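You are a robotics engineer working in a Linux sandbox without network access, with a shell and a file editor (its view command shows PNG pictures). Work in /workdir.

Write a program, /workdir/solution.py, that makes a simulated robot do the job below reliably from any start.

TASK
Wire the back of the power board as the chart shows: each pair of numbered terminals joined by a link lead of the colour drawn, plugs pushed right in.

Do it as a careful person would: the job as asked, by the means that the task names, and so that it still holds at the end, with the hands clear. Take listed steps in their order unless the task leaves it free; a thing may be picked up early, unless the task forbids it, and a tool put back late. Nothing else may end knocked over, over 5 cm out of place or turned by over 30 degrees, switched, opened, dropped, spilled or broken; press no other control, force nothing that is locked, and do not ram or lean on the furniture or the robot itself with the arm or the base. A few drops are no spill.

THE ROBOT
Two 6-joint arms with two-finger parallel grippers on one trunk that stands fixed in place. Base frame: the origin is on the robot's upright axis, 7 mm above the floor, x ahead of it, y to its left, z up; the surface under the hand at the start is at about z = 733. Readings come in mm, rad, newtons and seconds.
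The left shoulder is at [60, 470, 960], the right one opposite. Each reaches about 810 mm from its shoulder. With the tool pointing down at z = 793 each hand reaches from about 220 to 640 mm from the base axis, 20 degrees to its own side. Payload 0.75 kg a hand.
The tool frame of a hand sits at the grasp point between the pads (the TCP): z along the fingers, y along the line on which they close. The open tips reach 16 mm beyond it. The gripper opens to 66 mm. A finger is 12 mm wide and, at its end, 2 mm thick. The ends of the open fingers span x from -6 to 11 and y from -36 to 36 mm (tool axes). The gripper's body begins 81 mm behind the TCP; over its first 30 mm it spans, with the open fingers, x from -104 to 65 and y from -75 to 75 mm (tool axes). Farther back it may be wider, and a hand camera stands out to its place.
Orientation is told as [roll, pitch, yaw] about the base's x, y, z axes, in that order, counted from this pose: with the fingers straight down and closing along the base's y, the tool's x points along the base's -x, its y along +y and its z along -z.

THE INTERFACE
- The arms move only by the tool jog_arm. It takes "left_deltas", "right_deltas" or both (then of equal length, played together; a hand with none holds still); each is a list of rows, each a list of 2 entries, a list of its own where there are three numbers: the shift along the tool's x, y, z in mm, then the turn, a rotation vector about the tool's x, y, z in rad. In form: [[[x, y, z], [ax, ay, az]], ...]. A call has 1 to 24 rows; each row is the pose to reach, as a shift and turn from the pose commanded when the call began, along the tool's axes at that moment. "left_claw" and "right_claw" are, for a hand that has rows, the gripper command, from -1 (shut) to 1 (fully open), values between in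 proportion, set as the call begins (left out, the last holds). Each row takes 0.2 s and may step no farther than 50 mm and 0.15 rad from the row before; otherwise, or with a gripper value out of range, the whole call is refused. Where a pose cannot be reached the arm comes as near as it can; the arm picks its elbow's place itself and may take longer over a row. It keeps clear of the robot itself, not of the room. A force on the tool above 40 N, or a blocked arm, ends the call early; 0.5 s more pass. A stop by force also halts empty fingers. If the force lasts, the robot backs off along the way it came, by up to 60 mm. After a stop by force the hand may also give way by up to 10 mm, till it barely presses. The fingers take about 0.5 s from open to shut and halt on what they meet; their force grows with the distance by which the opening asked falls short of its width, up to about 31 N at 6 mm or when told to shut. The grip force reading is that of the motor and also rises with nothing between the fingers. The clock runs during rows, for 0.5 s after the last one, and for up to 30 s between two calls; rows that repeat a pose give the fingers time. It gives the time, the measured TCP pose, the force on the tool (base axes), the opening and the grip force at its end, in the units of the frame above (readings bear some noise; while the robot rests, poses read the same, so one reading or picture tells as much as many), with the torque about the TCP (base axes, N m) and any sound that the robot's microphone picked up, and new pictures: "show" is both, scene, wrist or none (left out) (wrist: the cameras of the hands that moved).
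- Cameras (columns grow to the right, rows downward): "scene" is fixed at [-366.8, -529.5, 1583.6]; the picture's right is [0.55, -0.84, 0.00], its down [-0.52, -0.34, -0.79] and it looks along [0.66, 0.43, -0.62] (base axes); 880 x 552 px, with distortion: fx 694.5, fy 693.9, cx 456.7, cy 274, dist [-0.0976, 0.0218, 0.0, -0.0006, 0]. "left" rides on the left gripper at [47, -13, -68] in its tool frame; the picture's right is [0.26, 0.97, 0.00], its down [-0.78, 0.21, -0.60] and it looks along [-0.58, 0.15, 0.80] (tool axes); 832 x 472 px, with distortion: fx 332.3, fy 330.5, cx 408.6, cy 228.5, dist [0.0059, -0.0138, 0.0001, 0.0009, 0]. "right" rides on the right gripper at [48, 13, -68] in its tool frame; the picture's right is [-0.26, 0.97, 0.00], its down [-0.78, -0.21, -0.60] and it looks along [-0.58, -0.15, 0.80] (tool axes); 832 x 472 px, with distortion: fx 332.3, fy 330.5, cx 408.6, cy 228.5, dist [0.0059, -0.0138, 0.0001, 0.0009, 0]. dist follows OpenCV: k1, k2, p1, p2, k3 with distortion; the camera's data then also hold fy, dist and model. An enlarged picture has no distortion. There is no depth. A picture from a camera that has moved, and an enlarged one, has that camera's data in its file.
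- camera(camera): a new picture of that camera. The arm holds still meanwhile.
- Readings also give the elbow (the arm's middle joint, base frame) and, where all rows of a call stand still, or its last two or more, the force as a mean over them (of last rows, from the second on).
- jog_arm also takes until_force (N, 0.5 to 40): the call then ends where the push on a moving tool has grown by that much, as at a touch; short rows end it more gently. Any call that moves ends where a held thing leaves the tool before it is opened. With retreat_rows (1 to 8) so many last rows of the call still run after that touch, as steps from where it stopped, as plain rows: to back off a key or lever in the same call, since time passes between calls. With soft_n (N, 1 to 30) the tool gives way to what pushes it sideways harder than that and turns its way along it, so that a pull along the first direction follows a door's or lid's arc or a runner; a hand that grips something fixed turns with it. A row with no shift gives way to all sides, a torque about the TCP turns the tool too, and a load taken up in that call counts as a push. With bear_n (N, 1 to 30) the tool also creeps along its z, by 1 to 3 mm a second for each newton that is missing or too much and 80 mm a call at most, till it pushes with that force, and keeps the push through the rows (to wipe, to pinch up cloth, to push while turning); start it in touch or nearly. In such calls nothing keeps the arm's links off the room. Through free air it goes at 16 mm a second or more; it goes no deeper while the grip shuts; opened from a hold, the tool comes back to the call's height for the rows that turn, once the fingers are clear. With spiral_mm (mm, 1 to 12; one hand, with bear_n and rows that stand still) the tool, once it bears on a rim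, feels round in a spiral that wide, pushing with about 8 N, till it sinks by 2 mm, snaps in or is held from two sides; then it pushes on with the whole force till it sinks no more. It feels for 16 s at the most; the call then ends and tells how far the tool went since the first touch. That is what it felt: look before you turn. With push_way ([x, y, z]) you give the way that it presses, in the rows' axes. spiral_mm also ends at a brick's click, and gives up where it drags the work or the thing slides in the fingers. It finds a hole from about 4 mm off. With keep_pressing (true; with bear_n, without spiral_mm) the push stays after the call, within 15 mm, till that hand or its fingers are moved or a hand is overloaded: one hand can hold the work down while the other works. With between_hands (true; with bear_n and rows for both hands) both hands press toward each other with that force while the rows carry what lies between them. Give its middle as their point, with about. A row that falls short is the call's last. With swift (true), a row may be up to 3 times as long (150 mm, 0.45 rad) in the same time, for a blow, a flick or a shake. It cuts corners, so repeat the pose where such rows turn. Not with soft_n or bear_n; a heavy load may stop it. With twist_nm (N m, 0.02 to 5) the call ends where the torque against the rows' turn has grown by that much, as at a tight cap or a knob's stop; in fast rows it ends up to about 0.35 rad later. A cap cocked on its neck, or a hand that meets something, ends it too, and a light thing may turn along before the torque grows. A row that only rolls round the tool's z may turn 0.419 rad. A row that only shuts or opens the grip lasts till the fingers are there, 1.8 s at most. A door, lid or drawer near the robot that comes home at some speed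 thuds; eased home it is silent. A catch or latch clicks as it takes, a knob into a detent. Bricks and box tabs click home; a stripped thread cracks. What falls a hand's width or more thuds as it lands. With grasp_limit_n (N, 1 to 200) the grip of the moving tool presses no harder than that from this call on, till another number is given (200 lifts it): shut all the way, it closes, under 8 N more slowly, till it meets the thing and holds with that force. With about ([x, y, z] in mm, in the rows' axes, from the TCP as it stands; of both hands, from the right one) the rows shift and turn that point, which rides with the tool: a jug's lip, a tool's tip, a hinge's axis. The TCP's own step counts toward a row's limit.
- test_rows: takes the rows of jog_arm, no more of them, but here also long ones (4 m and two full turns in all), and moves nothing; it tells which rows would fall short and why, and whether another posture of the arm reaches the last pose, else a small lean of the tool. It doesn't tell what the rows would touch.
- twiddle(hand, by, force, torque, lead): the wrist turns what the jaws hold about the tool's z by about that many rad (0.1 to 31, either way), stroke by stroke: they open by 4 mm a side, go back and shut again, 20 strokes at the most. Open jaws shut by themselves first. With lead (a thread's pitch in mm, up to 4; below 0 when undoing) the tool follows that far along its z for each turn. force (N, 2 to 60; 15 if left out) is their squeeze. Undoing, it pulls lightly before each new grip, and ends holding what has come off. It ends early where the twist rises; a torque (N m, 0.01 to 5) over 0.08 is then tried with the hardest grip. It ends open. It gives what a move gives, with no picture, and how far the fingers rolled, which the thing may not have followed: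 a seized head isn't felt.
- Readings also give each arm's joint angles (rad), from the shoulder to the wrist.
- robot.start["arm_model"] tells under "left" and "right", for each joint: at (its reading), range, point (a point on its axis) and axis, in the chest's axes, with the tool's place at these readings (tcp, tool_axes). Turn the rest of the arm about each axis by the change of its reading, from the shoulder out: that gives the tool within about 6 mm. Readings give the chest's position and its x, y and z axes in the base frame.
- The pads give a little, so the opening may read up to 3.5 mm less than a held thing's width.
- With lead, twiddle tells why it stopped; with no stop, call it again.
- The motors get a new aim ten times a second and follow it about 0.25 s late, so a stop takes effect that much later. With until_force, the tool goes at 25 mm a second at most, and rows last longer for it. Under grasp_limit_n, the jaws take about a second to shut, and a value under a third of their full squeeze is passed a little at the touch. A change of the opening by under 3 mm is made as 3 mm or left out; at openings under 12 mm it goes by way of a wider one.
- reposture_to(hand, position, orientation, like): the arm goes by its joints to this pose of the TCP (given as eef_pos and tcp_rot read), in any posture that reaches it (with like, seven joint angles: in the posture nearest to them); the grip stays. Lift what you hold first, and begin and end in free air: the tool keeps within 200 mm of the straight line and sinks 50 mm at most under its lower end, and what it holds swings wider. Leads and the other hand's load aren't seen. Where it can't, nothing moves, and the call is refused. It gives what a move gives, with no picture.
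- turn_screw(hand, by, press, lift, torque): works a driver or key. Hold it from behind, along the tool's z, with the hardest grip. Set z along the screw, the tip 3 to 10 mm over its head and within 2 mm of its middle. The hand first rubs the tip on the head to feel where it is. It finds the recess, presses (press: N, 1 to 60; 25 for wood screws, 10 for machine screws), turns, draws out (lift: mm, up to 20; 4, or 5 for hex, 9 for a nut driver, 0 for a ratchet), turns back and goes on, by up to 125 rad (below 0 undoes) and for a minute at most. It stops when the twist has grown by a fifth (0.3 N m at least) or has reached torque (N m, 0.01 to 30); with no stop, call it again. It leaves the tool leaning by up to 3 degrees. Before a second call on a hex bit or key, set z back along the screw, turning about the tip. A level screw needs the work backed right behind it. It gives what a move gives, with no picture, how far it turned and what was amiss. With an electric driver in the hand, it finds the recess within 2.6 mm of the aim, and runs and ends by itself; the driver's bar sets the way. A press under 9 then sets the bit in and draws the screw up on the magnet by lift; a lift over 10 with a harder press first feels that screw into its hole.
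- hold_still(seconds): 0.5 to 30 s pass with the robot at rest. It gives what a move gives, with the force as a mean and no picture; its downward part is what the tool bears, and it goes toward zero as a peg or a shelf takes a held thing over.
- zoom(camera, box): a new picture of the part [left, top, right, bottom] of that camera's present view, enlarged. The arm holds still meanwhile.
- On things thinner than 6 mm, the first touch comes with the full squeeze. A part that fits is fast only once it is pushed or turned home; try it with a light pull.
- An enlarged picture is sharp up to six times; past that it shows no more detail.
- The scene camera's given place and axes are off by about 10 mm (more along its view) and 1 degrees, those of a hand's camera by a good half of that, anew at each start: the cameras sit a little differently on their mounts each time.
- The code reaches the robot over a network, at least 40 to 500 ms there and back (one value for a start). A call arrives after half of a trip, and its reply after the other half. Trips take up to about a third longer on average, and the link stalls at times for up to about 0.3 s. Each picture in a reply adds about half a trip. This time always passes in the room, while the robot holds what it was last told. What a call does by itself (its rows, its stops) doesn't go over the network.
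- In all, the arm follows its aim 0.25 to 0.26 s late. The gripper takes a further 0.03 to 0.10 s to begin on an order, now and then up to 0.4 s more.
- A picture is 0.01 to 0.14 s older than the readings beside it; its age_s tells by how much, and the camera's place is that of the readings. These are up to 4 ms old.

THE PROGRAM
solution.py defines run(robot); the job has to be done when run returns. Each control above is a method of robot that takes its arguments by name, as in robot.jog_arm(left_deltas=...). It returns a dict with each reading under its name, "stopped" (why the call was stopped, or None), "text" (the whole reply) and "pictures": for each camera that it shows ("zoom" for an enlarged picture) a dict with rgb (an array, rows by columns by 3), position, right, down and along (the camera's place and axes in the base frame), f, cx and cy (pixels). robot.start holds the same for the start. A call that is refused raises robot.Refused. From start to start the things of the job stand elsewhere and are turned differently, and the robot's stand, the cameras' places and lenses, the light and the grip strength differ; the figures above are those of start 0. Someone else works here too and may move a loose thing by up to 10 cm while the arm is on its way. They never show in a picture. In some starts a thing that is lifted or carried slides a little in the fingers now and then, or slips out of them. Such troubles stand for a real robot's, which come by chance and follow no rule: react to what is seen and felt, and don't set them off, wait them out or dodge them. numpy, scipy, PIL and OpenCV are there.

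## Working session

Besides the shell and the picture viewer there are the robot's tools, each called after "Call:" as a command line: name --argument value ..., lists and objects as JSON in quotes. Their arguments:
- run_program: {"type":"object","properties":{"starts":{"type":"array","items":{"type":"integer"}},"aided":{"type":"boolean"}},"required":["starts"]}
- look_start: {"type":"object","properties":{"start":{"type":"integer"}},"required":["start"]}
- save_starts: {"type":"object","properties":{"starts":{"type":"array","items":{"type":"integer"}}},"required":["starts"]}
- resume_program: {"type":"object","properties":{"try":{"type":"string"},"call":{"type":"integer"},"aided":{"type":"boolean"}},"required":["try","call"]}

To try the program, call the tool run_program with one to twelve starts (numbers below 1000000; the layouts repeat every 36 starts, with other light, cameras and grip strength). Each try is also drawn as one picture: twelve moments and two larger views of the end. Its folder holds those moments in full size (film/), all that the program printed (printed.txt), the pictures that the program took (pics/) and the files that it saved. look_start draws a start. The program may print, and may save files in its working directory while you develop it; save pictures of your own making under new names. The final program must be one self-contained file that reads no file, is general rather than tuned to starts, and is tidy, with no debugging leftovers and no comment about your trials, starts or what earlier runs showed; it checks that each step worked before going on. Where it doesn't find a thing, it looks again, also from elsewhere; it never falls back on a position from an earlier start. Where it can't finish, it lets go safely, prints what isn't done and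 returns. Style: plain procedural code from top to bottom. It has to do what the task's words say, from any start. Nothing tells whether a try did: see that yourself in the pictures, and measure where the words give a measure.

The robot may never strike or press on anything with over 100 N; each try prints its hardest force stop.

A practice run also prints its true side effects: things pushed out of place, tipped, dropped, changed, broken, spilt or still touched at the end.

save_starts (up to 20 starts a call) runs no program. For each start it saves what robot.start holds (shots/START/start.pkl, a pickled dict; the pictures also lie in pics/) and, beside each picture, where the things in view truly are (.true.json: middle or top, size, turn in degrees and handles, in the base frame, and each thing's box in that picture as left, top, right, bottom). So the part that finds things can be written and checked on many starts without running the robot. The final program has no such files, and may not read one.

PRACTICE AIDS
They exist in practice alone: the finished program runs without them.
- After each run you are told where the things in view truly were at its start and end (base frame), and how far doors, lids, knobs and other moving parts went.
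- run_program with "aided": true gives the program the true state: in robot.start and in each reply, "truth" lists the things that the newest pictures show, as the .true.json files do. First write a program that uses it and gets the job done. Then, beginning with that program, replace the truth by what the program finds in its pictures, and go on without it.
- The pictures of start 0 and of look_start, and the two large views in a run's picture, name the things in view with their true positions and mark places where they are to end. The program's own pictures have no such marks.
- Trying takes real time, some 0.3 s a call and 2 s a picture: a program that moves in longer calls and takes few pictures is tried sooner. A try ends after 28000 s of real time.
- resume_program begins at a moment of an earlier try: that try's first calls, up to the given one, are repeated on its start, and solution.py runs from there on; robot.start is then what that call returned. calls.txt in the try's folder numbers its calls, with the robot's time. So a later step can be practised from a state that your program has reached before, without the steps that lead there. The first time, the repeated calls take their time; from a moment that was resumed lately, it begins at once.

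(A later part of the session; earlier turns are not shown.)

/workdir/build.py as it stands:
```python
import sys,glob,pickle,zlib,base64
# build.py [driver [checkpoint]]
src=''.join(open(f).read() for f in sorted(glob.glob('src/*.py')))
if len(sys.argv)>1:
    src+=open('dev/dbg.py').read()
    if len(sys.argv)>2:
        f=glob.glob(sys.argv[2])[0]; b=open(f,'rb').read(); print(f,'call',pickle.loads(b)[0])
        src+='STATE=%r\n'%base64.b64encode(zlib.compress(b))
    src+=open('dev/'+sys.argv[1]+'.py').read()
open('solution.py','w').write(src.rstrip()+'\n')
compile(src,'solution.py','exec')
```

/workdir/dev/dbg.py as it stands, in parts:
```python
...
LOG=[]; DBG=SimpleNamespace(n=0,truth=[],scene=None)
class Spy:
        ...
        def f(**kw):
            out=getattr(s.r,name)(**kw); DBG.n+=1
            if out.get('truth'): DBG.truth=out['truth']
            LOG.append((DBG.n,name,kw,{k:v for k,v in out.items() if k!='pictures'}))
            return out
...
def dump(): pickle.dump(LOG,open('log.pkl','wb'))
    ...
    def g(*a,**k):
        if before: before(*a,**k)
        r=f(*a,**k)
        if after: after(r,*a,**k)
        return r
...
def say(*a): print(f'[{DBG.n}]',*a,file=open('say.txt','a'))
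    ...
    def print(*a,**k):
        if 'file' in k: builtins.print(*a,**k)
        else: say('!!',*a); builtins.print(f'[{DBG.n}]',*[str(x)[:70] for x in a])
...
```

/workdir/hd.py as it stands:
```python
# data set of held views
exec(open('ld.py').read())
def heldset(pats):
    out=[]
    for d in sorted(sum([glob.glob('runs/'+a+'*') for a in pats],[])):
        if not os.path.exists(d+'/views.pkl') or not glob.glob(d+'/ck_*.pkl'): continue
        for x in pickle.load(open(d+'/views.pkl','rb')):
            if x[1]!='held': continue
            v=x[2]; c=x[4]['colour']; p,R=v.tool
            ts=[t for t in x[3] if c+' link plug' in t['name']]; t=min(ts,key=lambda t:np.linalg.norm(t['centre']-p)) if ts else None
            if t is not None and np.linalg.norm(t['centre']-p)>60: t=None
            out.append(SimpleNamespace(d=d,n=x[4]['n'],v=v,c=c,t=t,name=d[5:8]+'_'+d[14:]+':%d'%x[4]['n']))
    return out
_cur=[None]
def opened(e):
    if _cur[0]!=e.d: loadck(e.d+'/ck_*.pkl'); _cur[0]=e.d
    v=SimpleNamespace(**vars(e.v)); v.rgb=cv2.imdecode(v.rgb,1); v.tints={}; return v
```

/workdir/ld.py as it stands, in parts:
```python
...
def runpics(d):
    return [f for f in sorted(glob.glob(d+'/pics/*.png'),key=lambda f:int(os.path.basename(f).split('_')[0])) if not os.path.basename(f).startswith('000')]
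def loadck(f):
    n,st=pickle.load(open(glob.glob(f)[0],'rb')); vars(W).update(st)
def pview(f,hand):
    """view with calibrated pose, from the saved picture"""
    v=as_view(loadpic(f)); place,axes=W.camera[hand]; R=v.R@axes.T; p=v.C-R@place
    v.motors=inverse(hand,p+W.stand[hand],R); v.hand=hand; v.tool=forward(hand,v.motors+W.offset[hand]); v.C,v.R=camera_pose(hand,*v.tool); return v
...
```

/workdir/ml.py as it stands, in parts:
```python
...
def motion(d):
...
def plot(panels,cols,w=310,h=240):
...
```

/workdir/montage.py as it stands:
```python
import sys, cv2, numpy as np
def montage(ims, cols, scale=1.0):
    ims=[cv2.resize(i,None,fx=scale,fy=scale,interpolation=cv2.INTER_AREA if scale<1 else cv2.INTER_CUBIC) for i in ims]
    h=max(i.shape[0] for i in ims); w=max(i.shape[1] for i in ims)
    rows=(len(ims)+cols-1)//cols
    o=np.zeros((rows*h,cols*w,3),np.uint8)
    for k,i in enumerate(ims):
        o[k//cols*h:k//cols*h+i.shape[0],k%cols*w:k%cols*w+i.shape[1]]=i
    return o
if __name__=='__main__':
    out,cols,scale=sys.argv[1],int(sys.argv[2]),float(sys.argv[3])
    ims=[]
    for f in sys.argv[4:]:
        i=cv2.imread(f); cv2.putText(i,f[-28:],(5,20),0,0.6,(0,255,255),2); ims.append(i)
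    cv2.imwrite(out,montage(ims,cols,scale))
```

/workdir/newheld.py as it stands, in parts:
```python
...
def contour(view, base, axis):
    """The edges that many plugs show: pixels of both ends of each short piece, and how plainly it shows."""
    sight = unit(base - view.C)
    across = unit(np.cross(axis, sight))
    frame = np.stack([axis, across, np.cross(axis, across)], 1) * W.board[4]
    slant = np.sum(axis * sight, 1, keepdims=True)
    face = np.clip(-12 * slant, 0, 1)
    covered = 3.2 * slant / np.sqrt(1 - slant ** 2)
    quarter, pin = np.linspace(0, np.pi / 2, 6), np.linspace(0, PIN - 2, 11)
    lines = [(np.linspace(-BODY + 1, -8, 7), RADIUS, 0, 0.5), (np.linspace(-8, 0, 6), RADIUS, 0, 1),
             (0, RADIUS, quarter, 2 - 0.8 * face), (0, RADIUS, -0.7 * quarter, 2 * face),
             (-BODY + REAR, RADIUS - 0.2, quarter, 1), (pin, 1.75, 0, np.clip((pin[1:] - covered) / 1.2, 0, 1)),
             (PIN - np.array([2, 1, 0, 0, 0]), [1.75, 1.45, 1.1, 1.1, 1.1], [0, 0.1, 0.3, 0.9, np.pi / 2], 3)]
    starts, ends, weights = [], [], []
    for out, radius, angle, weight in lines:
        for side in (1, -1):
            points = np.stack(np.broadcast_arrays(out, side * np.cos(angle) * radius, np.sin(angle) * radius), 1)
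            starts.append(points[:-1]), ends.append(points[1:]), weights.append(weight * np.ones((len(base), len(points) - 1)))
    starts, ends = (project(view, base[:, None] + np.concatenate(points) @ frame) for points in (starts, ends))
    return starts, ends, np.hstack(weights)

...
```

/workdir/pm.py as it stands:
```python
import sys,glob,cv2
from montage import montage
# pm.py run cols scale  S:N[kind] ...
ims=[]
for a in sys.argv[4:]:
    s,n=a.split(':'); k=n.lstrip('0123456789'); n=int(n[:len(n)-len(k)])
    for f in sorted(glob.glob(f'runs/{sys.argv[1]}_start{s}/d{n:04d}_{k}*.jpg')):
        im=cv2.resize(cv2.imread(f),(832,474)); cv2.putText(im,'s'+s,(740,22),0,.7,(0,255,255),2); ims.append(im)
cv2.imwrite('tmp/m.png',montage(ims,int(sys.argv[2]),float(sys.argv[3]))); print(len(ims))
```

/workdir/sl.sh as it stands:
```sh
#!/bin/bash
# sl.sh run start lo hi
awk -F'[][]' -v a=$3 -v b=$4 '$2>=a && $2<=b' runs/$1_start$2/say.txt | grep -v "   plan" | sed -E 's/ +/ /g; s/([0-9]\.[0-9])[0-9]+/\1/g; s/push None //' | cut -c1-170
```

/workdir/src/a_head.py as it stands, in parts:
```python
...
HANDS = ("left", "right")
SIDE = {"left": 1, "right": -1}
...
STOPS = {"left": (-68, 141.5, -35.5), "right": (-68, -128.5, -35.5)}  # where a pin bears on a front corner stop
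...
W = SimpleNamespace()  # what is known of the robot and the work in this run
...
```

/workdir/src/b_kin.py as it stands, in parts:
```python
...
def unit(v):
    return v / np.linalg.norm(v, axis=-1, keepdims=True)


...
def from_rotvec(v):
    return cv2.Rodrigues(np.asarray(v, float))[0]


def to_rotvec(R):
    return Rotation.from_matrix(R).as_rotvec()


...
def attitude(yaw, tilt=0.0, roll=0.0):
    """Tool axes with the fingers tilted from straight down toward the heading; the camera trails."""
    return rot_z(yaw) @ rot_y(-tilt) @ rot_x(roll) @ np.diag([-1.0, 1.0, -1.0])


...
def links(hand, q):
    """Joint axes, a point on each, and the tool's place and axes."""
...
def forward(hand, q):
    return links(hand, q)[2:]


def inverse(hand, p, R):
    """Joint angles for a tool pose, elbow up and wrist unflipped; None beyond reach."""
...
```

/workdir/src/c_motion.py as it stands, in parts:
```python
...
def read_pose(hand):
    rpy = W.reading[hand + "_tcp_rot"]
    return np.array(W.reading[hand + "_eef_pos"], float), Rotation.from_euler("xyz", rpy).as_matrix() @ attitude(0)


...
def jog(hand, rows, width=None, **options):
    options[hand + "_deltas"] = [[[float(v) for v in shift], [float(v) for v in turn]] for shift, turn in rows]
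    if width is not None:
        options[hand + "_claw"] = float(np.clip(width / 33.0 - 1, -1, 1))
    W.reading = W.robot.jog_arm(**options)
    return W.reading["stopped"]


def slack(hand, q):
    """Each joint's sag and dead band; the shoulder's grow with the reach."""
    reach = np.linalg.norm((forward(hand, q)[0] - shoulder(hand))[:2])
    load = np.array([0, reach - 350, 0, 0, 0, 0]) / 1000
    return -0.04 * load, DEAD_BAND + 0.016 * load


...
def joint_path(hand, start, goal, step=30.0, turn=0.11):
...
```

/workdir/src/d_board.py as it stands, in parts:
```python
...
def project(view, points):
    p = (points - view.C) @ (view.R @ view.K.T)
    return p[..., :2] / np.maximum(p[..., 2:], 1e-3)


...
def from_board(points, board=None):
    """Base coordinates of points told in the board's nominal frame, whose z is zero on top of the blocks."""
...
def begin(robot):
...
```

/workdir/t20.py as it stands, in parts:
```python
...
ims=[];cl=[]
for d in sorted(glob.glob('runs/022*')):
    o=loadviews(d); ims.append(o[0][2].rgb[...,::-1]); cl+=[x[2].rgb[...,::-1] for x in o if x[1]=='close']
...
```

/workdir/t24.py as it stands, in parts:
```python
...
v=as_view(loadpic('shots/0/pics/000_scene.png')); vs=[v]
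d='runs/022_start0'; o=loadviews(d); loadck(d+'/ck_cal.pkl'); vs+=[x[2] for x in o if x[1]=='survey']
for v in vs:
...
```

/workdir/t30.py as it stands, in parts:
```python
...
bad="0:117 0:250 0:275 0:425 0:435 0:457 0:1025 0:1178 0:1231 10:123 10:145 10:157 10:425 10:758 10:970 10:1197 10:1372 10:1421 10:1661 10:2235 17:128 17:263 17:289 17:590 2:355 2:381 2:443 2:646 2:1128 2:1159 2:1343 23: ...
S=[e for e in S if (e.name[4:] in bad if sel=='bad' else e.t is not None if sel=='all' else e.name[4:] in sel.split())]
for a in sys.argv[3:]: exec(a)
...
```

```bash
cd /workdir && cat > t32.py <<'E'
exec(open('ml.py').read())
m=motion(glob.glob('runs/'+sys.argv[1]+'*')[0])['right']
off=np.mean([e.cmd-e.q for e in m if 2<=e.n<=16],0); print(off*1000)
for e in m:
    p,R=forward(e.hand,e.cmd); a,A=forward(e.hand,e.q+off); f=lambda v:np.round(1000*v).astype(int)
    if 2<=e.n<=16 or 34<=e.n<=48: print(e.n,'z',f(R[:,2]),f(A[:,2]),'y',f(R[:,1]),f(A[:,1]),np.round(p,1),np.round(a,1),f(Rotation.from_matrix(A).as_quat()))
E
python3 t32.py 029 | sed -E 's/ +/ /g; s/,//g'
```

```text
[ 3.36 11.28 -10.48 -2.46 0.45 4.41]
2 z [ 160 249 -955] [ 158 250 -955] y [-841 540 0] [-841 542 2] [ 380. -150. 900.] [ 380.6 -150.9 899.4] [-473 868 73 131]
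3 z [ 160 254 -954] [ 159 254 -954] y [-840 542 3] [-841 541 4] [ 379.8 -147.1 899.7] [ 380.3 -147.5 899.2] [-473 868 74 132]
4 z [ 160 259 -953] [ 158 258 -953] y [-839 544 7] [-842 540 6] [ 379.5 -144.1 899.5] [ 379.2 -144. 899.8] [-474 867 76 133]
5 z [ 160 264 -951] [ 162 261 -952] y [-838 546 10] [-837 548 8] [ 379.2 -141.2 899.2] [ 379.2 -141.5 899.1] [-469 869 77 135]
6 z [ 160 269 -950] [ 162 275 -948] y [-837 547 14] [-834 551 17] [ 378.9 -138.3 899. ] [ 380. -137.6 899.8] [-466 870 84 138]
7 z [ 160 274 -948] [ 162 277 -947] y [-836 549 18] [-836 548 18] [ 378.6 -135.3 898.7] [ 379.2 -134.7 899.2] [-468 869 85 139]
8 z [ 160 279 -947] [ 159 277 -948] y [-834 551 21] [-837 547 19] [ 378.3 -132.4 898.5] [ 378.1 -132.9 898.1] [-468 869 85 137]
9 z [ 160 285 -945] [ 162 285 -945] y [-833 552 25] [-833 553 24] [ 377.9 -129.5 898.2] [ 377.7 -129.5 898.7] [-464 870 89 141]
10 z [ 160 290 -944] [ 161 288 -944] y [-832 554 29] [-831 555 28] [ 377.6 -126.5 898. ] [ 377.4 -125.3 898.4] [-463 870 91 141]
11 z [ 160 295 -942] [ 163 293 -942] y [-831 556 32] [-833 553 28] [ 377.2 -123.6 897.7] [ 376.8 -123.3 898.1] [-464 870 92 143]
12 z [ 160 300 -940] [ 160 299 -941] y [-830 557 36] [-828 560 37] [ 376.8 -120.7 897.5] [ 376.6 -120.8 897.3] [-459 872 96 142]
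13 z [ 160 305 -939] [ 160 303 -940] y [-828 559 40] [-828 559 39] [ 376.4 -117.8 897.2] [ 375.6 -117.2 897. ] [-459 871 98 144]
14 z [ 160 310 -937] [ 159 312 -937] y [-827 560 44] [-826 562 47] [ 375.9 -114.9 897. ] [ 375.7 -114.9 897.3] [-456 872 103 145]
15 z [ 160 315 -936] [ 159 314 -936] y [-826 562 48] [-827 559 47] [ 375.5 -112. 896.7] [ 375.1 -112.6 896.4] [-458 871 104 146]
16 z [ 160 320 -934] [ 161 321 -933] y [-824 564 52] [-823 565 52] [ 375. -109.1 896.4] [ 375. -109.9 895.6] [-454 872 107 148]
34 z [ 160 249 -955] [ 159 246 -956] y [-841 540 0] [-841 542 0] [ 380. -150. 900.] [ 378.5 -149.4 900.4] [-473 868 71 130]
35 z [ 160 250 -955] [ 159 246 -956] y [-841 541 1] [-841 542 0] [ 379.9 -149.3 899.9] [ 378.6 -149.3 900.3] [-473 868 71 130]
36 z [ 160 251 -955] [ 159 246 -956] y [-841 541 2] [-841 542 0] [ 379.9 -148.5 899.9] [ 378.6 -149.3 900.3] [-473 868 71 130]
37 z [ 160 253 -954] [ 161 248 -955] y [-841 542 3] [-840 543 0] [ 379.8 -147.8 899.8] [ 379. -148.8 900. ] [-473 868 71 131]
38 z [ 160 254 -954] [ 160 251 -955] y [-840 542 3] [-841 541 1] [ 379.8 -147.1 899.7] [ 378.9 -147.2 899.3] [-473 868 73 132]
39 z [ 160 255 -954] [ 160 251 -955] y [-840 543 4] [-841 541 1] [ 379.7 -146.3 899.7] [ 378.8 -147.1 899.3] [-473 868 73 132]
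40 z [ 160 256 -953] [ 158 264 -952] y [-840 543 5] [-842 540 10] [ 379.6 -145.6 899.6] [ 378.6 -144.6 899.7] [-473 867 79 134]
41 z [ 160 258 -953] [ 158 264 -952] y [-839 543 6] [-842 540 10] [ 379.6 -144.9 899.6] [ 378.6 -144.6 899.7] [-473 867 79 134]
42 z [ 160 259 -953] [ 158 264 -952] y [-839 544 7] [-842 540 10] [ 379.5 -144.1 899.5] [ 379.1 -144.1 899.6] [-473 867 79 134]
43 z [ 160 260 -952] [ 160 267 -950] y [-839 544 8] [-841 541 10] [ 379.4 -143.4 899.4] [ 379.9 -142.9 900.9] [-472 867 80 136]
44 z [ 160 262 -952] [ 160 267 -950] y [-839 545 9] [-841 541 10] [ 379.3 -142.7 899.4] [ 379.3 -142.3 900.8] [-472 867 80 136]
45 z [ 160 263 -951] [ 160 267 -950] y [-838 545 10] [-841 541 10] [ 379.3 -141.9 899.3] [ 379.3 -142.3 900.8] [-472 867 80 136]
46 z [ 160 264 -951] [ 159 265 -951] y [-838 546 10] [-836 548 13] [ 379.2 -141.2 899.2] [ 378.9 -142.1 899.9] [-469 869 80 135]
47 z [ 160 265 -951] [ 160 267 -950] y [-838 546 11] [-835 549 14] [ 379.1 -140.5 899.2] [ 378.7 -140.1 900.6] [-468 870 81 135]
48 z [ 160 267 -950] [ 160 267 -950] y [-837 546 12] [-835 549 14] [ 379.1 -139.7 899.1] [ 378.5 -139.6 900.7] [-468 870 81 135]
```

```bash
cd /workdir && cat > dev/e17.py <<'E'
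def run(robot):
    begin(Spy(robot)); hand='right'; cmd=read_pose(hand)
    def to(qs,**k):
        nonlocal cmd
        p,R=cmd; poses=[forward(hand,q) for q in qs]; cmd=poses[-1]
        jog(hand,[(R.T@(a-p),to_rotvec(R.T@A)) for a,A in poses],**k)
    p0=np.array([380,-150,900.])
    for R0,dp,dr in((attitude(.8,0),[0,0,0],[0,0,.001]),(attitude(.8,0),[0,0,-.2],[0,0,0]),(attitude(.8,0),[0,.2,0],[0,0,0]),(attitude(.8,0),[0,0,0],[0,.001,0]),(attitude(1,.4),[0,0,0],[0,0,.001])):
        f=lambda k:inverse(hand,p0+k*np.array(dp),R0@from_rotvec(k*np.array(dr)))
        to(joint_path(hand,inverse(hand,*cmd),f(-150))); to(joint_path(hand,f(-150),f(0),5,.03))
        for k in range(50): to([f(k+1)])
    pickle.dump(({k:v for k,v in robot.start.items() if k!='pictures'},LOG),open('log.pkl','wb'))
E
python3 build.py e17; cat > t32.py <<'E'
exec(open('ml.py').read())
m=motion(glob.glob('runs/'+sys.argv[1]+'*')[0])['right']; P=[]
G=[m[52*k+1:52*k+52] for k in range(5)]; x=np.arange(51)
P+=[('joints',[(x,[1000*(e.q-g[0].q)[j] for e in g]) for j in range(6)]) for g in G]
P+=[('pos',[(x,[(e.p-g[0].p)[j] for e in g]) for j in range(3)]) for g in G]
P+=[('rpy',[(x,[1000*(e.r['right_tcp_rot'][j]-g[0].r['right_tcp_rot'][j]) for e in g]) for j in range(3)]) for g in G]
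plot(P,5,360,260)
E
```

```text
(no output)
```

Call:
run_program --starts '[0]' --aided true

```text
start 0: the program ran to its end; ended at 208 s after 260 calls; force stops 0; side effects: none; picture: runs/030_start0/film.png
truly, at the start (base frame, mm): yellow link lead middle [507.0, 532.0, 735.0]; yellow link plug middle [480.0, 590.0, 738.0], turned 77.0 degrees; yellow link plug middle [414.0, 558.0, 738.0], turned 66.0 degrees; green link lead middle [372.0, 432.0, 747.0]; green link plug middle [234.0, 435.0, 750.0], turned 93.0 degrees; green link plug middle [296.0, 390.0, 750.0], turned 107.0 degrees; red link lead middle [331.0, 358.0, 747.0]; red link plug middle [264.0, 373.0, 750.0], turned 84.0 degrees; red link plug middle [256.0, 343.0, 750.0], turned 92.0 degrees; black link lead middle [369.0, 294.0, 747.0]; black link plug middle [252.0, 312.0, 750.0], turned 113.0 degrees; black link plug middle [266.0, 233.0, 750.0], turned 85.0 degrees; yellow link lead middle [414.0, -530.0, 735.0]; yellow link plug middle [360.0, -471.0, 738.0], turned 54.0 degrees; yellow link plug middle [341.0, -497.0, 738.0], turned 54.0 degrees; black link lead middle [342.0, -163.0, 747.0]
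truly, at the end (base frame, mm): yellow link lead middle [507.0, 532.0, 735.0]; yellow link plug middle [480.0, 590.0, 738.0], turned 77.0 degrees; yellow link plug middle [414.0, 558.0, 738.0], turned 66.0 degrees; green link lead middle [372.0, 432.0, 747.0]; green link plug middle [234.0, 435.0, 750.0], turned 93.0 degrees; green link plug middle [296.0, 390.0, 750.0], turned 107.0 degrees; red link lead middle [331.0, 358.0, 747.0]; red link plug middle [264.0, 373.0, 750.0], turned 84.0 degrees; red link plug middle [256.0, 343.0, 750.0], turned 92.0 degrees; black link lead middle [369.0, 294.0, 747.0]; black link plug middle [252.0, 312.0, 750.0], turned 113.0 degrees; black link plug middle [266.0, 233.0, 750.0], turned 85.0 degrees; yellow link lead middle [414.0, -530.0, 735.0]; yellow link plug middle [360.0, -471.0, 738.0], turned 54.0 degrees; yellow link plug middle [341.0, -497.0, 738.0], turned 54.0 degrees; black link lead middle [342.0, -163.0, 747.0]
```

```bash
cd /workdir && python3 t32.py 030
```

```text
(no output)
```

View /workdir/tmp/m.png

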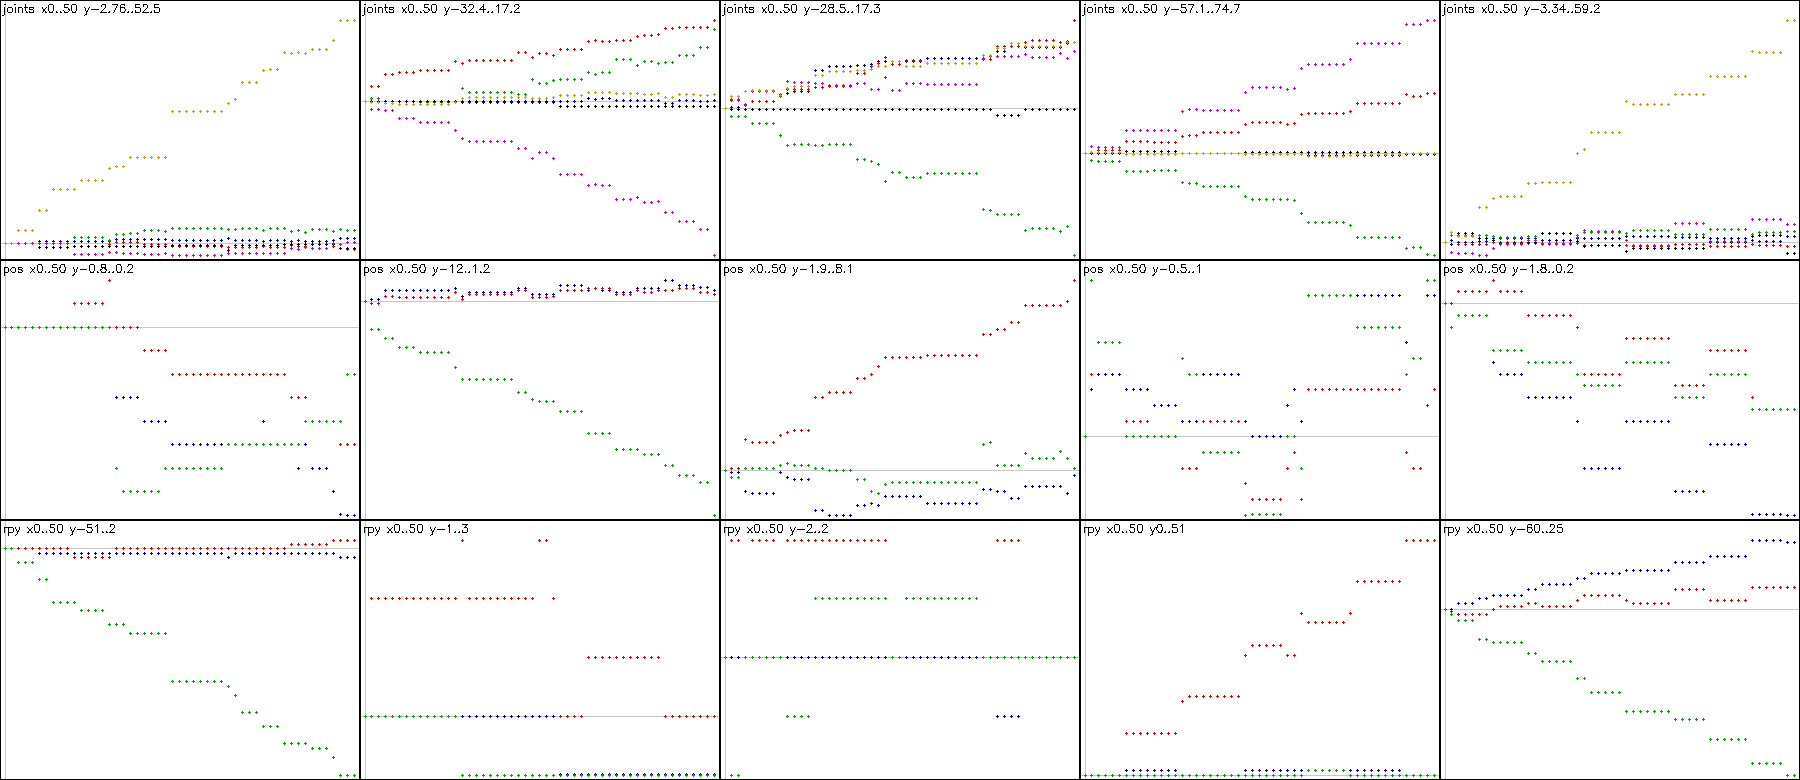

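```bash
cd /workdir && cat > t33.py <<'E'
exec(open('ml.py').read())
M=[m for s in(0,2,10) for m in motion(f'runs/028_start{s}').values()]
def levers(hand,q):
    axes,points,p,R=links(hand,q)
    L=np.stack([np.cross(axes,x-points)[:,2] for x in(points[2],points[3],p)],1); L[2:,0]=0
    return -L/1000   # gravity torque per N at elbow, wrist, tcp
P=[]; ser=[[] for j in range(12)]
for m in M:
    for e in m:
        e.L=levers(e.hand,e.q); q=e.q0.copy(); e.mov=np.zeros(6)
        if not e.path: continue
        for a in e.path[1:]:
            sag,band=slack(e.hand,q); q1=np.clip(q,a-sag-band,a-sag+band); q=q1
        steps=np.diff(e.path,axis=0); mono=np.abs(steps.sum(0))>0.98*np.abs(steps).sum(0)
        e.mov=np.where(mono&(np.abs(e.q-e.q0)>.002)&(np.sign(e.q-e.q0)==np.sign(steps[-1])),np.sign(e.q-e.q0),0)
        if len(steps)>8: e.mov=np.where((np.abs(steps[-1])>.03)&(np.abs(steps[-1])<.09),np.sign(steps[-1]),0)
    for j in range(6):
        g=[e for e in m if e.mov[j]]
        ser[j].append(([e.L[j]@[.3,1,.5] if j not in(0,5) else e.mov[j]+np.random.rand() for e in g],[1000*(e.cmd-e.q)[j] for e in g]))
        g=[(a,b) for a,b in zip(g,g[1:]) if a.mov[j]!=b.mov[j] and np.abs(a.q-b.q).max()<.15]
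        ser[6+j].append(([a.L[j]@[.3,1,.5] if j not in(0,5) else np.random.rand() for a,b in g],[500*a.mov[j]*((a.cmd-a.q)-(b.cmd-b.q))[j] for a,b in g]))
    print([ '%.1f±%.1f'%(np.mean(ser[6+j][-1][1]),np.std(ser[6+j][-1][1])) for j in range(6)])
plot([('j%d'%(j%6),s) for j,s in enumerate(ser)],6,310,300)
pickle.dump(M,open('tmp/M.pkl','wb'))
E
python3 t33.py
```

```text
['2.7±1.3', '11.6±2.5', '7.4±2.5', '1.3±3.7', '2.5±2.3', '0.8±3.7']
['2.8±1.4', '10.4±3.9', '6.4±1.7', '0.8±2.1', '2.5±2.2', '0.6±3.1']
['3.2±1.4', '11.7±3.4', '6.1±2.9', '1.6±3.1', '3.2±2.8', '2.8±2.8']
['2.3±1.3', '12.0±3.0', '6.8±2.2', '1.2±4.0', '2.7±2.8', '1.7±3.9']
['2.8±1.3', '10.5±3.3', '7.9±2.1', '2.4±3.5', '3.4±2.2', '2.2±3.6']
['2.1±1.3', '12.0±2.9', '8.3±2.4', '2.4±2.4', '2.7±2.1', '2.2±3.1']
```

View /workdir/tmp/m.png

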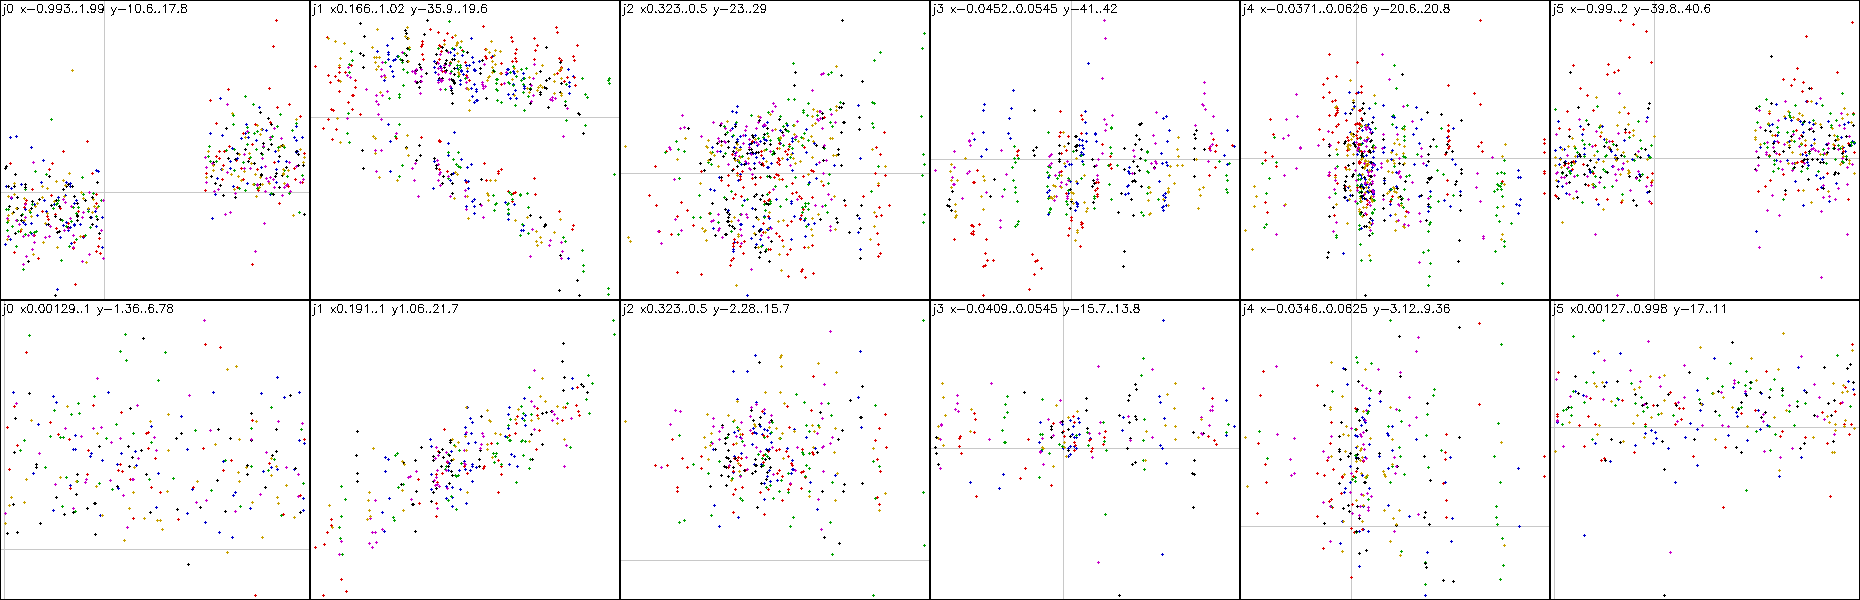

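```bash
cd /workdir && cat > t34.py <<'E'
exec(open('ml.py').read())
M=pickle.load(open('tmp/M.pkl','rb')); W.offset,W.mount,W.stand=({h:np.zeros(n) for h in HANDS} for n in(6,6,3))
M=[[e for e in m if e.path] for m in M]; E=[e for m in M for e in m]; run=np.array([k for k,m in enumerate(M) for e in m])
J=[];T=[]
for e in E:
    axes,points,p,R=links(e.hand,e.q); J.append(np.vstack([np.cross(axes,[350,0,900]-points).T,axes.T])); T.append(np.cross(axes,p+R@[10,0,30]-points).T)
Ji=np.linalg.inv(J); T=np.array(T); L=np.array([e.L for e in E]); q0=np.array([e.q0 for e in E]); q=np.array([e.q for e in E])
path=np.array([([e.path[1]]*8+e.path[1:])[-8:] for e in E]); far=np.abs(q-q0).max(1)>.2; reach=np.array([e.reach for e in E])
def predict(sag,band,bias):
    x=q0.copy()
    for k in range(8): a=path[:,k]+bias-sag; x=np.clip(x,a-band,a+band)
    return x
def model(x):
    G=L@np.array([x[0],1,x[1]]); band=(x[2:8]+np.abs(G)*np.r_[0,x[8:12],0])/1000; sag=(G*np.r_[0,x[12:16],0]+np.r_[0,x[16:18],0,0,0])/1000
    b=x[18:].reshape(-1,6)*[1,1,1,.001,.001,.001]
    return sag,band,np.einsum('nij,nj->ni',Ji,b[run])
def res(x):
    d=predict(*model(x))-q; return np.r_[np.einsum('nij,nj->ni',T,d).ravel(),d.ravel()*150,x[18:]*.1]
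x=np.r_[.3,.5,2.7,1.5,1,2,2.7,2,16,14,10,10,-20,-10,0,0,0,0,np.zeros(36)]
x=least_squares(res,x,loss='soft_l1').x; print(x[:2],'band',x[2:8],x[8:12],'sag',x[12:18]); print(x[18:].reshape(-1,6))
d=predict(*model(x))-q; t=np.einsum('nij,nj->ni',T,d); print('near',t[~far].std(0),'far',t[far].std(0),'joint',1000*d[~far].std(0))
for g in(.1,.2,.3,.4,.5,.7):
  for gf in (.3,.6):
    s=np.zeros(3); o=[]
    for k in range(len(t)): o.append(t[k]-s); s=s+(gf if far[k] else g)*(t[k]-s)
    o=np.array(o); print(g,gf,o[~far].std(0),o[far].std(0))
plot([('tip%d'%j,[(np.arange((run==k).sum()),t[run==k,j]) for k in(0,3)]) for j in range(3)]+[('rot%d'%j,[(np.arange((run==k).sum()),1000*np.einsum('nij,nj->ni',J,d)[run==k,3+j]) for k in(0,3)]) for j in range(3)],3,600,250)
E
python3 t34.py
```

```text
[0.31 0.61] band [2.75 2.18 7.53 2.13 3.42 3.22] [14.4  -0.32 13.96 -9.76] sag [-25.49  -4.01 -65.46 -37.43   1.76  -5.47]
[[  1.73  -1.62   9.1  -13.22 -11.81  -0.78]
 [  1.32   2.15  10.95  19.27 -14.63  -0.35]
 [  2.26  -2.18  10.41 -15.56 -11.98   1.21]
 [  2.41   1.7    9.2   12.03 -14.11  -1.09]
 [  2.53  -2.04   8.41 -10.65 -15.55   0.52]
 [  1.31   2.3   10.21  16.97  -8.96  -0.77]]
near [0.76 0.77 0.88] far [0.87 0.81 1.24] joint [2.46 2.78 4.   4.35 4.05 5.52]
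0.1 0.3 [0.76 0.78 0.93] [0.93 0.83 1.26]
0.1 0.6 [0.82 0.84 1.04] [0.97 0.87 1.34]
0.2 0.3 [0.77 0.79 0.91] [0.93 0.84 1.27]
0.2 0.6 [0.8  0.82 0.98] [0.96 0.87 1.32]
0.3 0.3 [0.78 0.8  0.91] [0.93 0.84 1.29]
0.3 0.6 [0.8  0.82 0.95] [0.96 0.87 1.34]
0.4 0.3 [0.8  0.81 0.91] [0.95 0.85 1.31]
0.4 0.6 [0.81 0.83 0.94] [0.97 0.88 1.36]
0.5 0.3 [0.82 0.83 0.92] [0.96 0.86 1.33]
0.5 0.6 [0.82 0.84 0.95] [0.99 0.89 1.38]
0.7 0.3 [0.87 0.88 0.96] [1.   0.9  1.39]
0.7 0.6 [0.87 0.88 0.97] [1.03 0.92 1.44]
```

View /workdir/tmp/m.png

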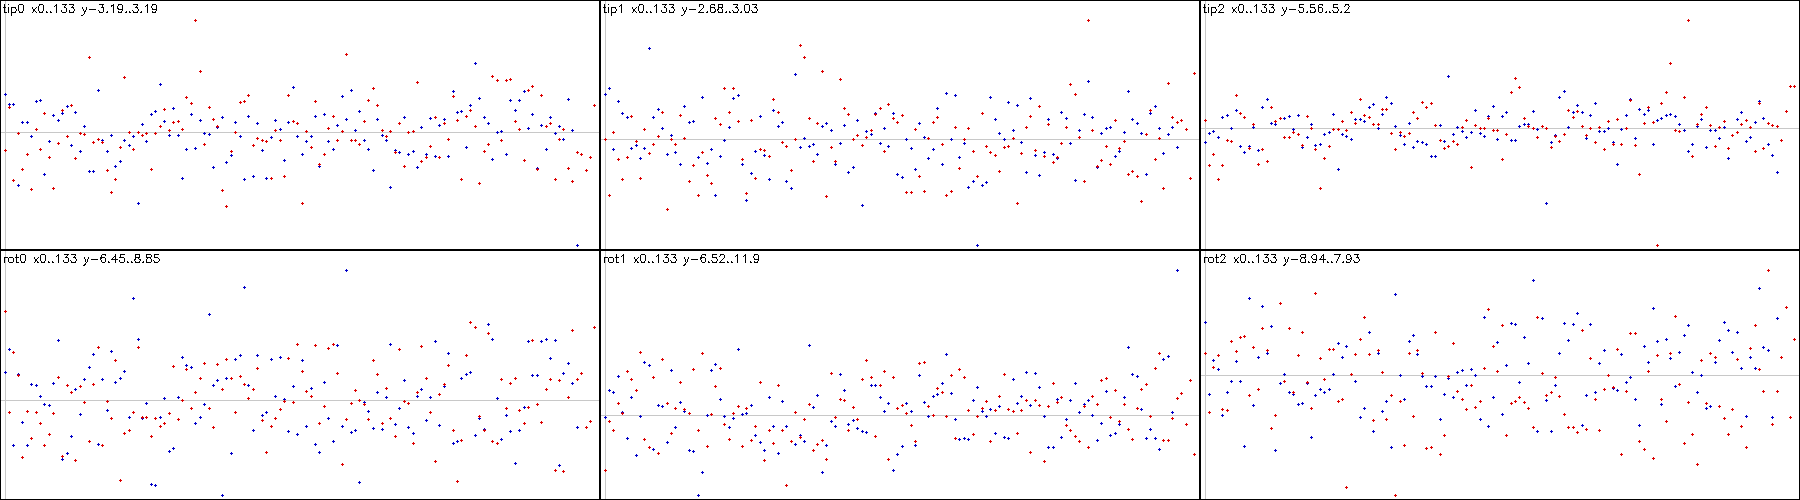

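```bash
cd /workdir && for a in "23 388 411" "0 1076 1083" "0 1140 1146" "0 1153 1159"; do echo "-- $a"; ./sl.sh 027 $a; done; python3 pm.py 027 3 0.6 0:1078 0:1077 0:1079 0:1140 0:1141 0:1142 0:1154 0:1155
```

```text
-- 23 388 411
[388] at [ 23.8 -84.3 17.2] miss [-0.3 2.1 -0.7] F [-0.4, 0.3, 2.0] w 8.1
[389] held angle 29 y -0.2 out 17.1 tip [15.8 -0.0 39.3 ] 1.1 w 8.1 world y61 t1 truth[510.0, -116.0, 831.0] y167.0 t2
[389] ring 11 [ 1.6 -0.0 0. ]
[390] at [ 20.5 -90.9 11. ] miss [ 0.3 0.0 -0.6 ] F [6.9, 5.9, -2.9] w 8.1
[391] at [ 23.5 -89.1 6.8] miss [3.2 1.9 5.2] push [0. 0. 0.] F [0.8, 0.7, 9.7] w 8.1
[392] at [ 23.3 -87.4 11.6] miss [-0.3 1.6 0.8] push [0. 0. 0.] F [-3.7, -2.6, -0.4] w 8.1
[393] at [ 24.0 -87.1 9.7] miss [-1.1 0.0 -0.0] F [-4.9, -4.0, 2.1] w 8.1
[394] at [ 26.2 -86.1 3.7] miss [0.9 1.0 0.4 ] push [-0. -0. -1.5] F [-4.8, -3.8, 3.3] w 8.1
[395] at [ 26.3 -86.0 0.0] miss [ 0.1 0.0 -0.7] push [-0. -0. -4.] F [-0.9, -0.8, 6.4] w 8.1
[396] at [ 26.3 -86.3 -1.1] miss [ 0.1 -0.1 1.8] push [-0. -0. -8.] F [4.4, 1.8, 14.9] w 8.1
[397] at [ 26.3 -86.2 -1.1] miss [ 0.1 -0.1 3.0] push [ -0. -0. -12.] F [-1.1, -0.9, 18.3] w 8.1
[398] at [ 26.4 -86.3 -1.2] miss [ 0.2 -0.1 2.9 ] push [ -0. -0. -14.] F [-0.6, -1.9, 20.2] w 8.1
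[399] at [ 26.1 -86.3 -1.0] miss [-0.2 -0.0 0.1] push [0. 0. 0.] F [-4.2, -3.3, 1.5] w 8.1
[401] at [ 25.6 -83.5 16.1] miss [-0.9 2.1 1.0] F [0.1, -0.2, -4.4] w 15.2
[402] at [ 27.3 -86.6 14.9] miss [ 0.8 -0.9 -0.1] F [5.4, 4.7, -2.4] w 15.2
[403] at [ 25.3 -86.2 14.5] miss [-1.1 -0.5 -0.6] F [3.0, 2.5, -2.8] w 15.2
[405] at [ 25.6 -85.9 13.7] miss [-0.8 -0.2 1.3] push [ 0 0 -12] F [-9.8, -7.9, 23.6] w 5.3
[406] at [ 25.8 -85.9 13.6] miss [-0.6 -0.2 1.9] push [ 0 0 -24] F [-3.0, -4.9, 33.9] w 5.3
[408] at [ 25.6 -85.9 13.9] miss [0. 0. 0.] push [0. 0. 0.] F [-1.1, -0.5, 5.3] w 5.3
[410] at [ 14.2 -95.5 47.2] miss [ 0.0 -0.9 -5.0] F [5.9, 4.9, -3.5] w 16.3
[411] SEATED [512.0, -117.0, 813.0] 4
[411] === FIT yellow 7 right
-- 0 1076 1083
[1076] survey left green [-137. 394. -35.] [([-74, 346], 0.8), ([-137, 394], 0.8)]
[1076] chosen [-137. 394. -35.] left
[1077] at [-126.8 394.7 -3.1] miss [-0.4 1.4 0.5] F [0.5, 0.5, 1.8] w 33.9
[1078] inspect [-137.1 393.8 -35.6] [-1. -0.0 0. ] 0.9 moved [ 0.0 0.0 -0.6]
[1079] at [-126.6 394.2 -41.9] miss [-0.2 0.9 0.4] F [0.7, -0.3, 2.4] w 20.1
[1080] at [-126.4 393.4 -45.8] miss [ 0.0 0.1 -1.4] F [0.5, -0.3, 3.1] w 20.1
[1081] at [-125.2 392.3 -44.7] miss [ 1.2 -0.9 -0.3] F [-0.3, 0.8, -3.7] w 20.1
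[1082] at [-126.6 390.7 -59.2] miss [-0.1 -2.5 0.1] push [0. 0. 0.] F [0.5, 0.3, 15.0] w 20.1
[1083] !! Socket 3: stopped in row 2 (left hand): the force on the tool passed its limit at 41 N (the readings are from after the stop); the commanded pose is now the mea
-- 0 1140 1146
[1140] survey left green [-74. 346. -35.] [([-128, 403], 0.9)]
[1140] chosen [-128. 403. -35.] left
[1141] at [-118. 392.7 -4.7] miss [-0.0 -2.0 -0.6] F [0.3, -0.5, 2.2] w 33.9
[1142] inspect [-127.5 402.6 -35.5] [-0.4 0.8 0. ] 0.9 moved [ 0.0 -0.0 -0.5]
[1143] at [-123.7 391.8 -41.7] miss [-0.1 -0.1 0.4] F [1.4, 0.0, 2.7] w 20.1
[1144] at [-124.7 391.9 -44.6] miss [-0.8 0.1 -0.4] F [-0.3, -0.5, 3.4] w 20.1
[1145] at [-126.0 391.3 -56.7] miss [0.0 0.6 2.2 ] push [0. 0. 0.] F [-2.3, 3.3, 22.7] w 19.2
[1146] !! Socket 13: stopped in row 2 (left hand): the force on the tool passed its limit at 44 N (the readings are from after the stop); the commanded pose is now the me
-- 0 1153 1159
[1153] at [-114.2 384.4 -8.7] miss [ 1.4 -0.9 1.7] F [2.0, -1.3, 1.9] w 33.6
[1154] inspect [-127.9 403.0 -35.3] [-0.4 0.8 0. ] 0.9 moved [-2.9 -0.9 11.6]
[1155] at [-124.9 391.8 -42.4] miss [-1. -0.6 -0.4] F [0.8, 0.6, 3.3] w 19.5
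[1156] at [-125.5 391.5 -44.2] miss [-1.3 -0.7 -0.2] F [-0.2, 0.1, 3.0] w 19.5
[1157] at [-122.6 392.1 -42.8] miss [ 1.6 -0.0 1.1] F [-0.3, -0.9, -4.2] w 19.5
[1158] at [-126.1 391.2 -57.0] miss [0.3 0.1 1.7 ] push [0. 0. 0.] F [-1.9, 3.3, 25.3] w 18.6
[1159] !! Socket 13: stopped in row 2 (left hand): the force on the tool passed its limit at 45 N (the readings are from after the stop); the commanded pose is now the me
4
```

```bash
cd /workdir && sed -i 's/covered = 3.2/covered = 4.6/' newheld.py && sed -i "s/e.t is not None if sel=='all'/e.t is not None if sel=='all' else True if sel=='every'/" t30.py && export OMP_NUM_THREADS=1 OPENBLAS_NUM_THREADS=1; python3 t30.py 027 every >/dev/null; python3 - <<'E'
import pickle,numpy as np,re
np.set_printoptions(precision=1,suppress=True)
o=pickle.load(open('tmp/held.pkl','rb')); d=[]
n=lambda x:int(x['name'].split(':')[1])
for a,b in zip(o,o[1:]):
    if 0<n(b)-n(a)<=4 and min(a['score'],b['score'])>.4:
        d.append(np.r_[b['tip']-a['tip'],b['angle']-a['angle']])
        if np.linalg.norm(d[-1][:3])>1.8: print(a['name'],b['name'],d[-1],a['tip'])
d=np.array(d); print(len(d),np.median(np.abs(d),0).round(2).tolist())
for s in('0','2','3','10','17','23'):
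  for h in('left','right'):
    g=[x for x in o if x['name'].startswith('027_'+s+':') and x['hand']==h and x['score']>.45 and x['angle']<50]
    if g: print(s,h,len(g),'off',np.mean([x['off'] for x in g],0),np.std([x['off'] for x in g],0),'y',np.degrees([np.mean([x['y'] for x in g]),np.std([x['y'] for x in g])]))
# swivel result vs command
N={x['name']:x for x in o}; r=[]
for s in('0','2','3','10','17','23'):
    want=None
    for l in open(f'runs/027_start{s}/say.txt'):
        m=re.match(r'\[(\d+)\] swivel to (\d+)',l)
        if m: want=int(m[2]); before=N[f'027_{s}:{m[1]}']; ok=abs(before['angle']-said)<8
        m=re.match(r'\[(\d+)\] held angle (\S+)',l)
        if m:
            said=float(m[2])
            if want is not None and ok: r.append((s,N[f'027_{s}:{m[1]}']['hand'][0],want,round(N[f'027_{s}:{m[1]}']['angle']-want)))
            want=None
        if '!!' in l: want=None
for s in('0','2','3','10','17','23'): print(s,' '.join('%s%d%+d'%x[1:] for x in r if x[0]==s))
E
```

```text
027_0:466 027_0:470 [ 0.7 -0.4 -2.3 -0.3] [12.9  1.4 46.4]
027_0:1110 027_0:1114 [-0.7  0.2  2.5  0.1] [11.9  0.7 48.4]
027_10:591 027_10:595 [-0.5  0.2  2.1  0.3] [16.7  0.5 38.3]
027_10:831 027_10:835 [-0.5  0.2  3.   1.6] [15.9  0.5 38.1]
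027_10:1154 027_10:1158 [-0.8  0.3  2.9 -0.1] [16.6  0.7 40.8]
027_10:1330 027_10:1334 [ 1.2 -0.1  1.8  1.5] [16.   0.8 39.3]
027_10:1370 027_10:1372 [-0.7  0.4  3.9  1.3] [20.4  1.3 45.4]
027_10:1553 027_10:1557 [-0.9  0.4  3.1  0.6] [16.8  0.5 36.8]
027_10:1657 027_10:1661 [-0.9  0.3  3.   0.4] [16.2  0.5 36.1]
027_10:1661 027_10:1664 [ 1.2 -0.3 -2.8  1.1] [15.4  0.8 39.1]
027_10:1664 027_10:1667 [-1.2  0.2  2.9 -1.2] [16.6  0.4 36.3]
027_10:2089 027_10:2093 [-0.5  0.1  2.   0.7] [15.   0.8 39.6]
027_2:310 027_2:314 [-0.7  0.4 -2.4  6. ] [27.7  0.9  9.5]
027_2:439 027_2:443 [-1.3 -0.4  3.4  0.8] [11.1 -0.1 33.3]
027_2:446 027_2:449 [ 2.1  0.2 -3.9  1.8] [10.  -0.2 36.1]
027_23:1111 027_23:1115 [ 0.9 -0.6 -3.  -1.1] [16.4  0.6 39.2]
027_3:730 027_3:734 [-0.7 -0.2  1.8 -0.1] [12.2 -0.3 41.1]
027_3:1190 027_3:1193 [ 2.4  0.6 -1.   7.7] [ 9.4 -0.3 38.3]
150 [0.17, 0.12, 0.5, 0.22]
0 left 25 off [-0.4  0.   0.1] [0.1 3.3 0.1] y [0.2 0.6]
0 right 13 off [ 0.1 -1.9 -0. ] [0.1 1.2 0. ] y [-0.3  0.4]
2 right 36 off [ 0.1 -0.5 -0.1] [0.1 2.8 0. ] y [-0.1  0.4]
3 left 23 off [-0.4 -0.5  0.1] [0.1 2.8 0. ] y [0.1 0.4]
3 right 16 off [ 0.3  0.6 -0.1] [0.1 2.5 0.1] y [0.1 0.7]
10 left 53 off [-0.4 -0.1  0.2] [0.2 2.6 0.1] y [0.4 0.6]
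10 right 33 off [ 0.2 -2.4 -0.1] [0.1 1.5 0.1] y [-0.3  0.4]
17 left 4 off [-0.2  0.   0.1] [0.  0.3 0. ] y [0.4 0.2]
17 right 35 off [ 0.1 -0.3 -0. ] [0.1 2.8 0. ] y [-0.1  0.4]
23 left 10 off [-0.3 -1.9  0.2] [0.1 2.4 0.1] y [0.6 0.3]
23 right 22 off [ 0.  -0.4 -0. ] [0.  2.1 0. ] y [0.  0.5]
0 l13-5 l13+3 l13+7 l13+5 r13-1 r13-6 r13+7 r13+3 r21+8 r13-2 r13+1 l13+6 l13+4 l13-1 l17-2 l17+5 l17+12
2 r13+3 r25+104 r25+69 r25+83 r25+89 r13+13 r13+5 r13+22 r13+17 r13-2 r13+8 r13+6 r13+13 r13+11 r13+7 r13+6 r21+16 r21+18 r21+8 r17+3 r13+13
3 l13+5 l13+5 l13+11 r13-9 r13-3 r25-1 l13+5 r13+0 r13+7 l13+5 r13+9 l13+21 l13+4 l13+9 l13+7 l13+3 r13-7 r13-2
10 l13+76 l13+15 l13+15 l13+75 l13+70 l13+42 l13+19 l13+14 l17+58 l17+11 l13+71 l13+12 l13+73 l13+16 l13+76 l13+13 l13+35 l13+44 l13+57 l13+7 l13+74 l13+18 l13+13 l13+76 l13+62 l13+11 l13+75 l13+70 l13+19 l13+8 l13+10 l13+75 l13+55 l13+15 l13+17 l13+17 l13+15 l13+9 l13+64 l13+60 l13+59 l13+16 l13+16 l13+75 l13+17 l13+75 l13+13 r13+17 r13+31 r13+15 r13+20 r13+15 r13+73 r13+25 r13+25 r13+27 r13+14 l13+72 l13+13 l13+8 r17+19 r17+13 r17+12 r17+13 r17+23 r17+13 r17+17 r17+14 r17+19 r17+14 r17+17
17 l17+10 l25+6 r13+2 r13+5 r13+5 r13+0 r13+11 r13+48 r13+24 r13+8 r13+10 r13+11 r13+4 r13+4 r21+12 r21+14 r21+1 r13+4 r17+6 r13+3
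23 l13+4 l13+18 l13+18 r13+4 r17+39 r17+10 r13+16 r13+30 r13+8 r13+13 r21+50 r21+4 r13+10 r13+35 r13+60 r13+11 l13+11 r13+76 l13+14 r13+18 r13+18
```

```bash
cd /workdir && cat > t35.py <<'E'
exec(open('ld.py').read())
ims=[]
for d in sorted(glob.glob('runs/022*')+glob.glob('runs/023*')):
    loadck(d+'/ck_cal.pkl'); fs=runpics(d)
    for hand in HANDS:
        best=None; c=from_board(np.array(STOPS[hand])*[1,1,0]+[5,12*SIDE[hand],-30])
        for f in (fs[:9] if hand=='left' else fs[9:18]):
            try: v=pview(f,hand)
            except Exception: continue
            u=project(v,c); s=unit(v.C-c)
            if 60<u[0]<770 and 30<u[1]<150 and (best is None or s[2]-s[0]*.3>best[0]): best=(s[2]-s[0]*.3,v)
        if best is None: continue
        v=best[1]; g=np.stack(np.meshgrid(np.arange(-90,-30,.25),STOPS[hand][1]+SIDE[hand]*np.arange(-20,45,.25)),-1); P=from_board(np.concatenate([g,0*g[...,:1]-30],-1))
        im=cv2.remap(v.rgb,project(v,P).astype(np.float32),None,cv2.INTER_CUBIC)[...,::-1].copy()
        cv2.polylines(im,[np.array([[(x+90)*4,(y+21.5)*4] for x,y in((-73,0),(-63,0),(-63,24),(-39,24),(-39,34),(-73,34))]).astype(np.int32)],True,(255,255,0))
        cv2.putText(im,d[14:]+hand[0]+' %.3f'%W.board[4],(3,16),0,.55,(255,0,0),2); ims.append(im)
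cv2.imwrite('tmp/m.png',montage(ims,8,.95))
E
python3 t35.py
```

```text
(no output)
```

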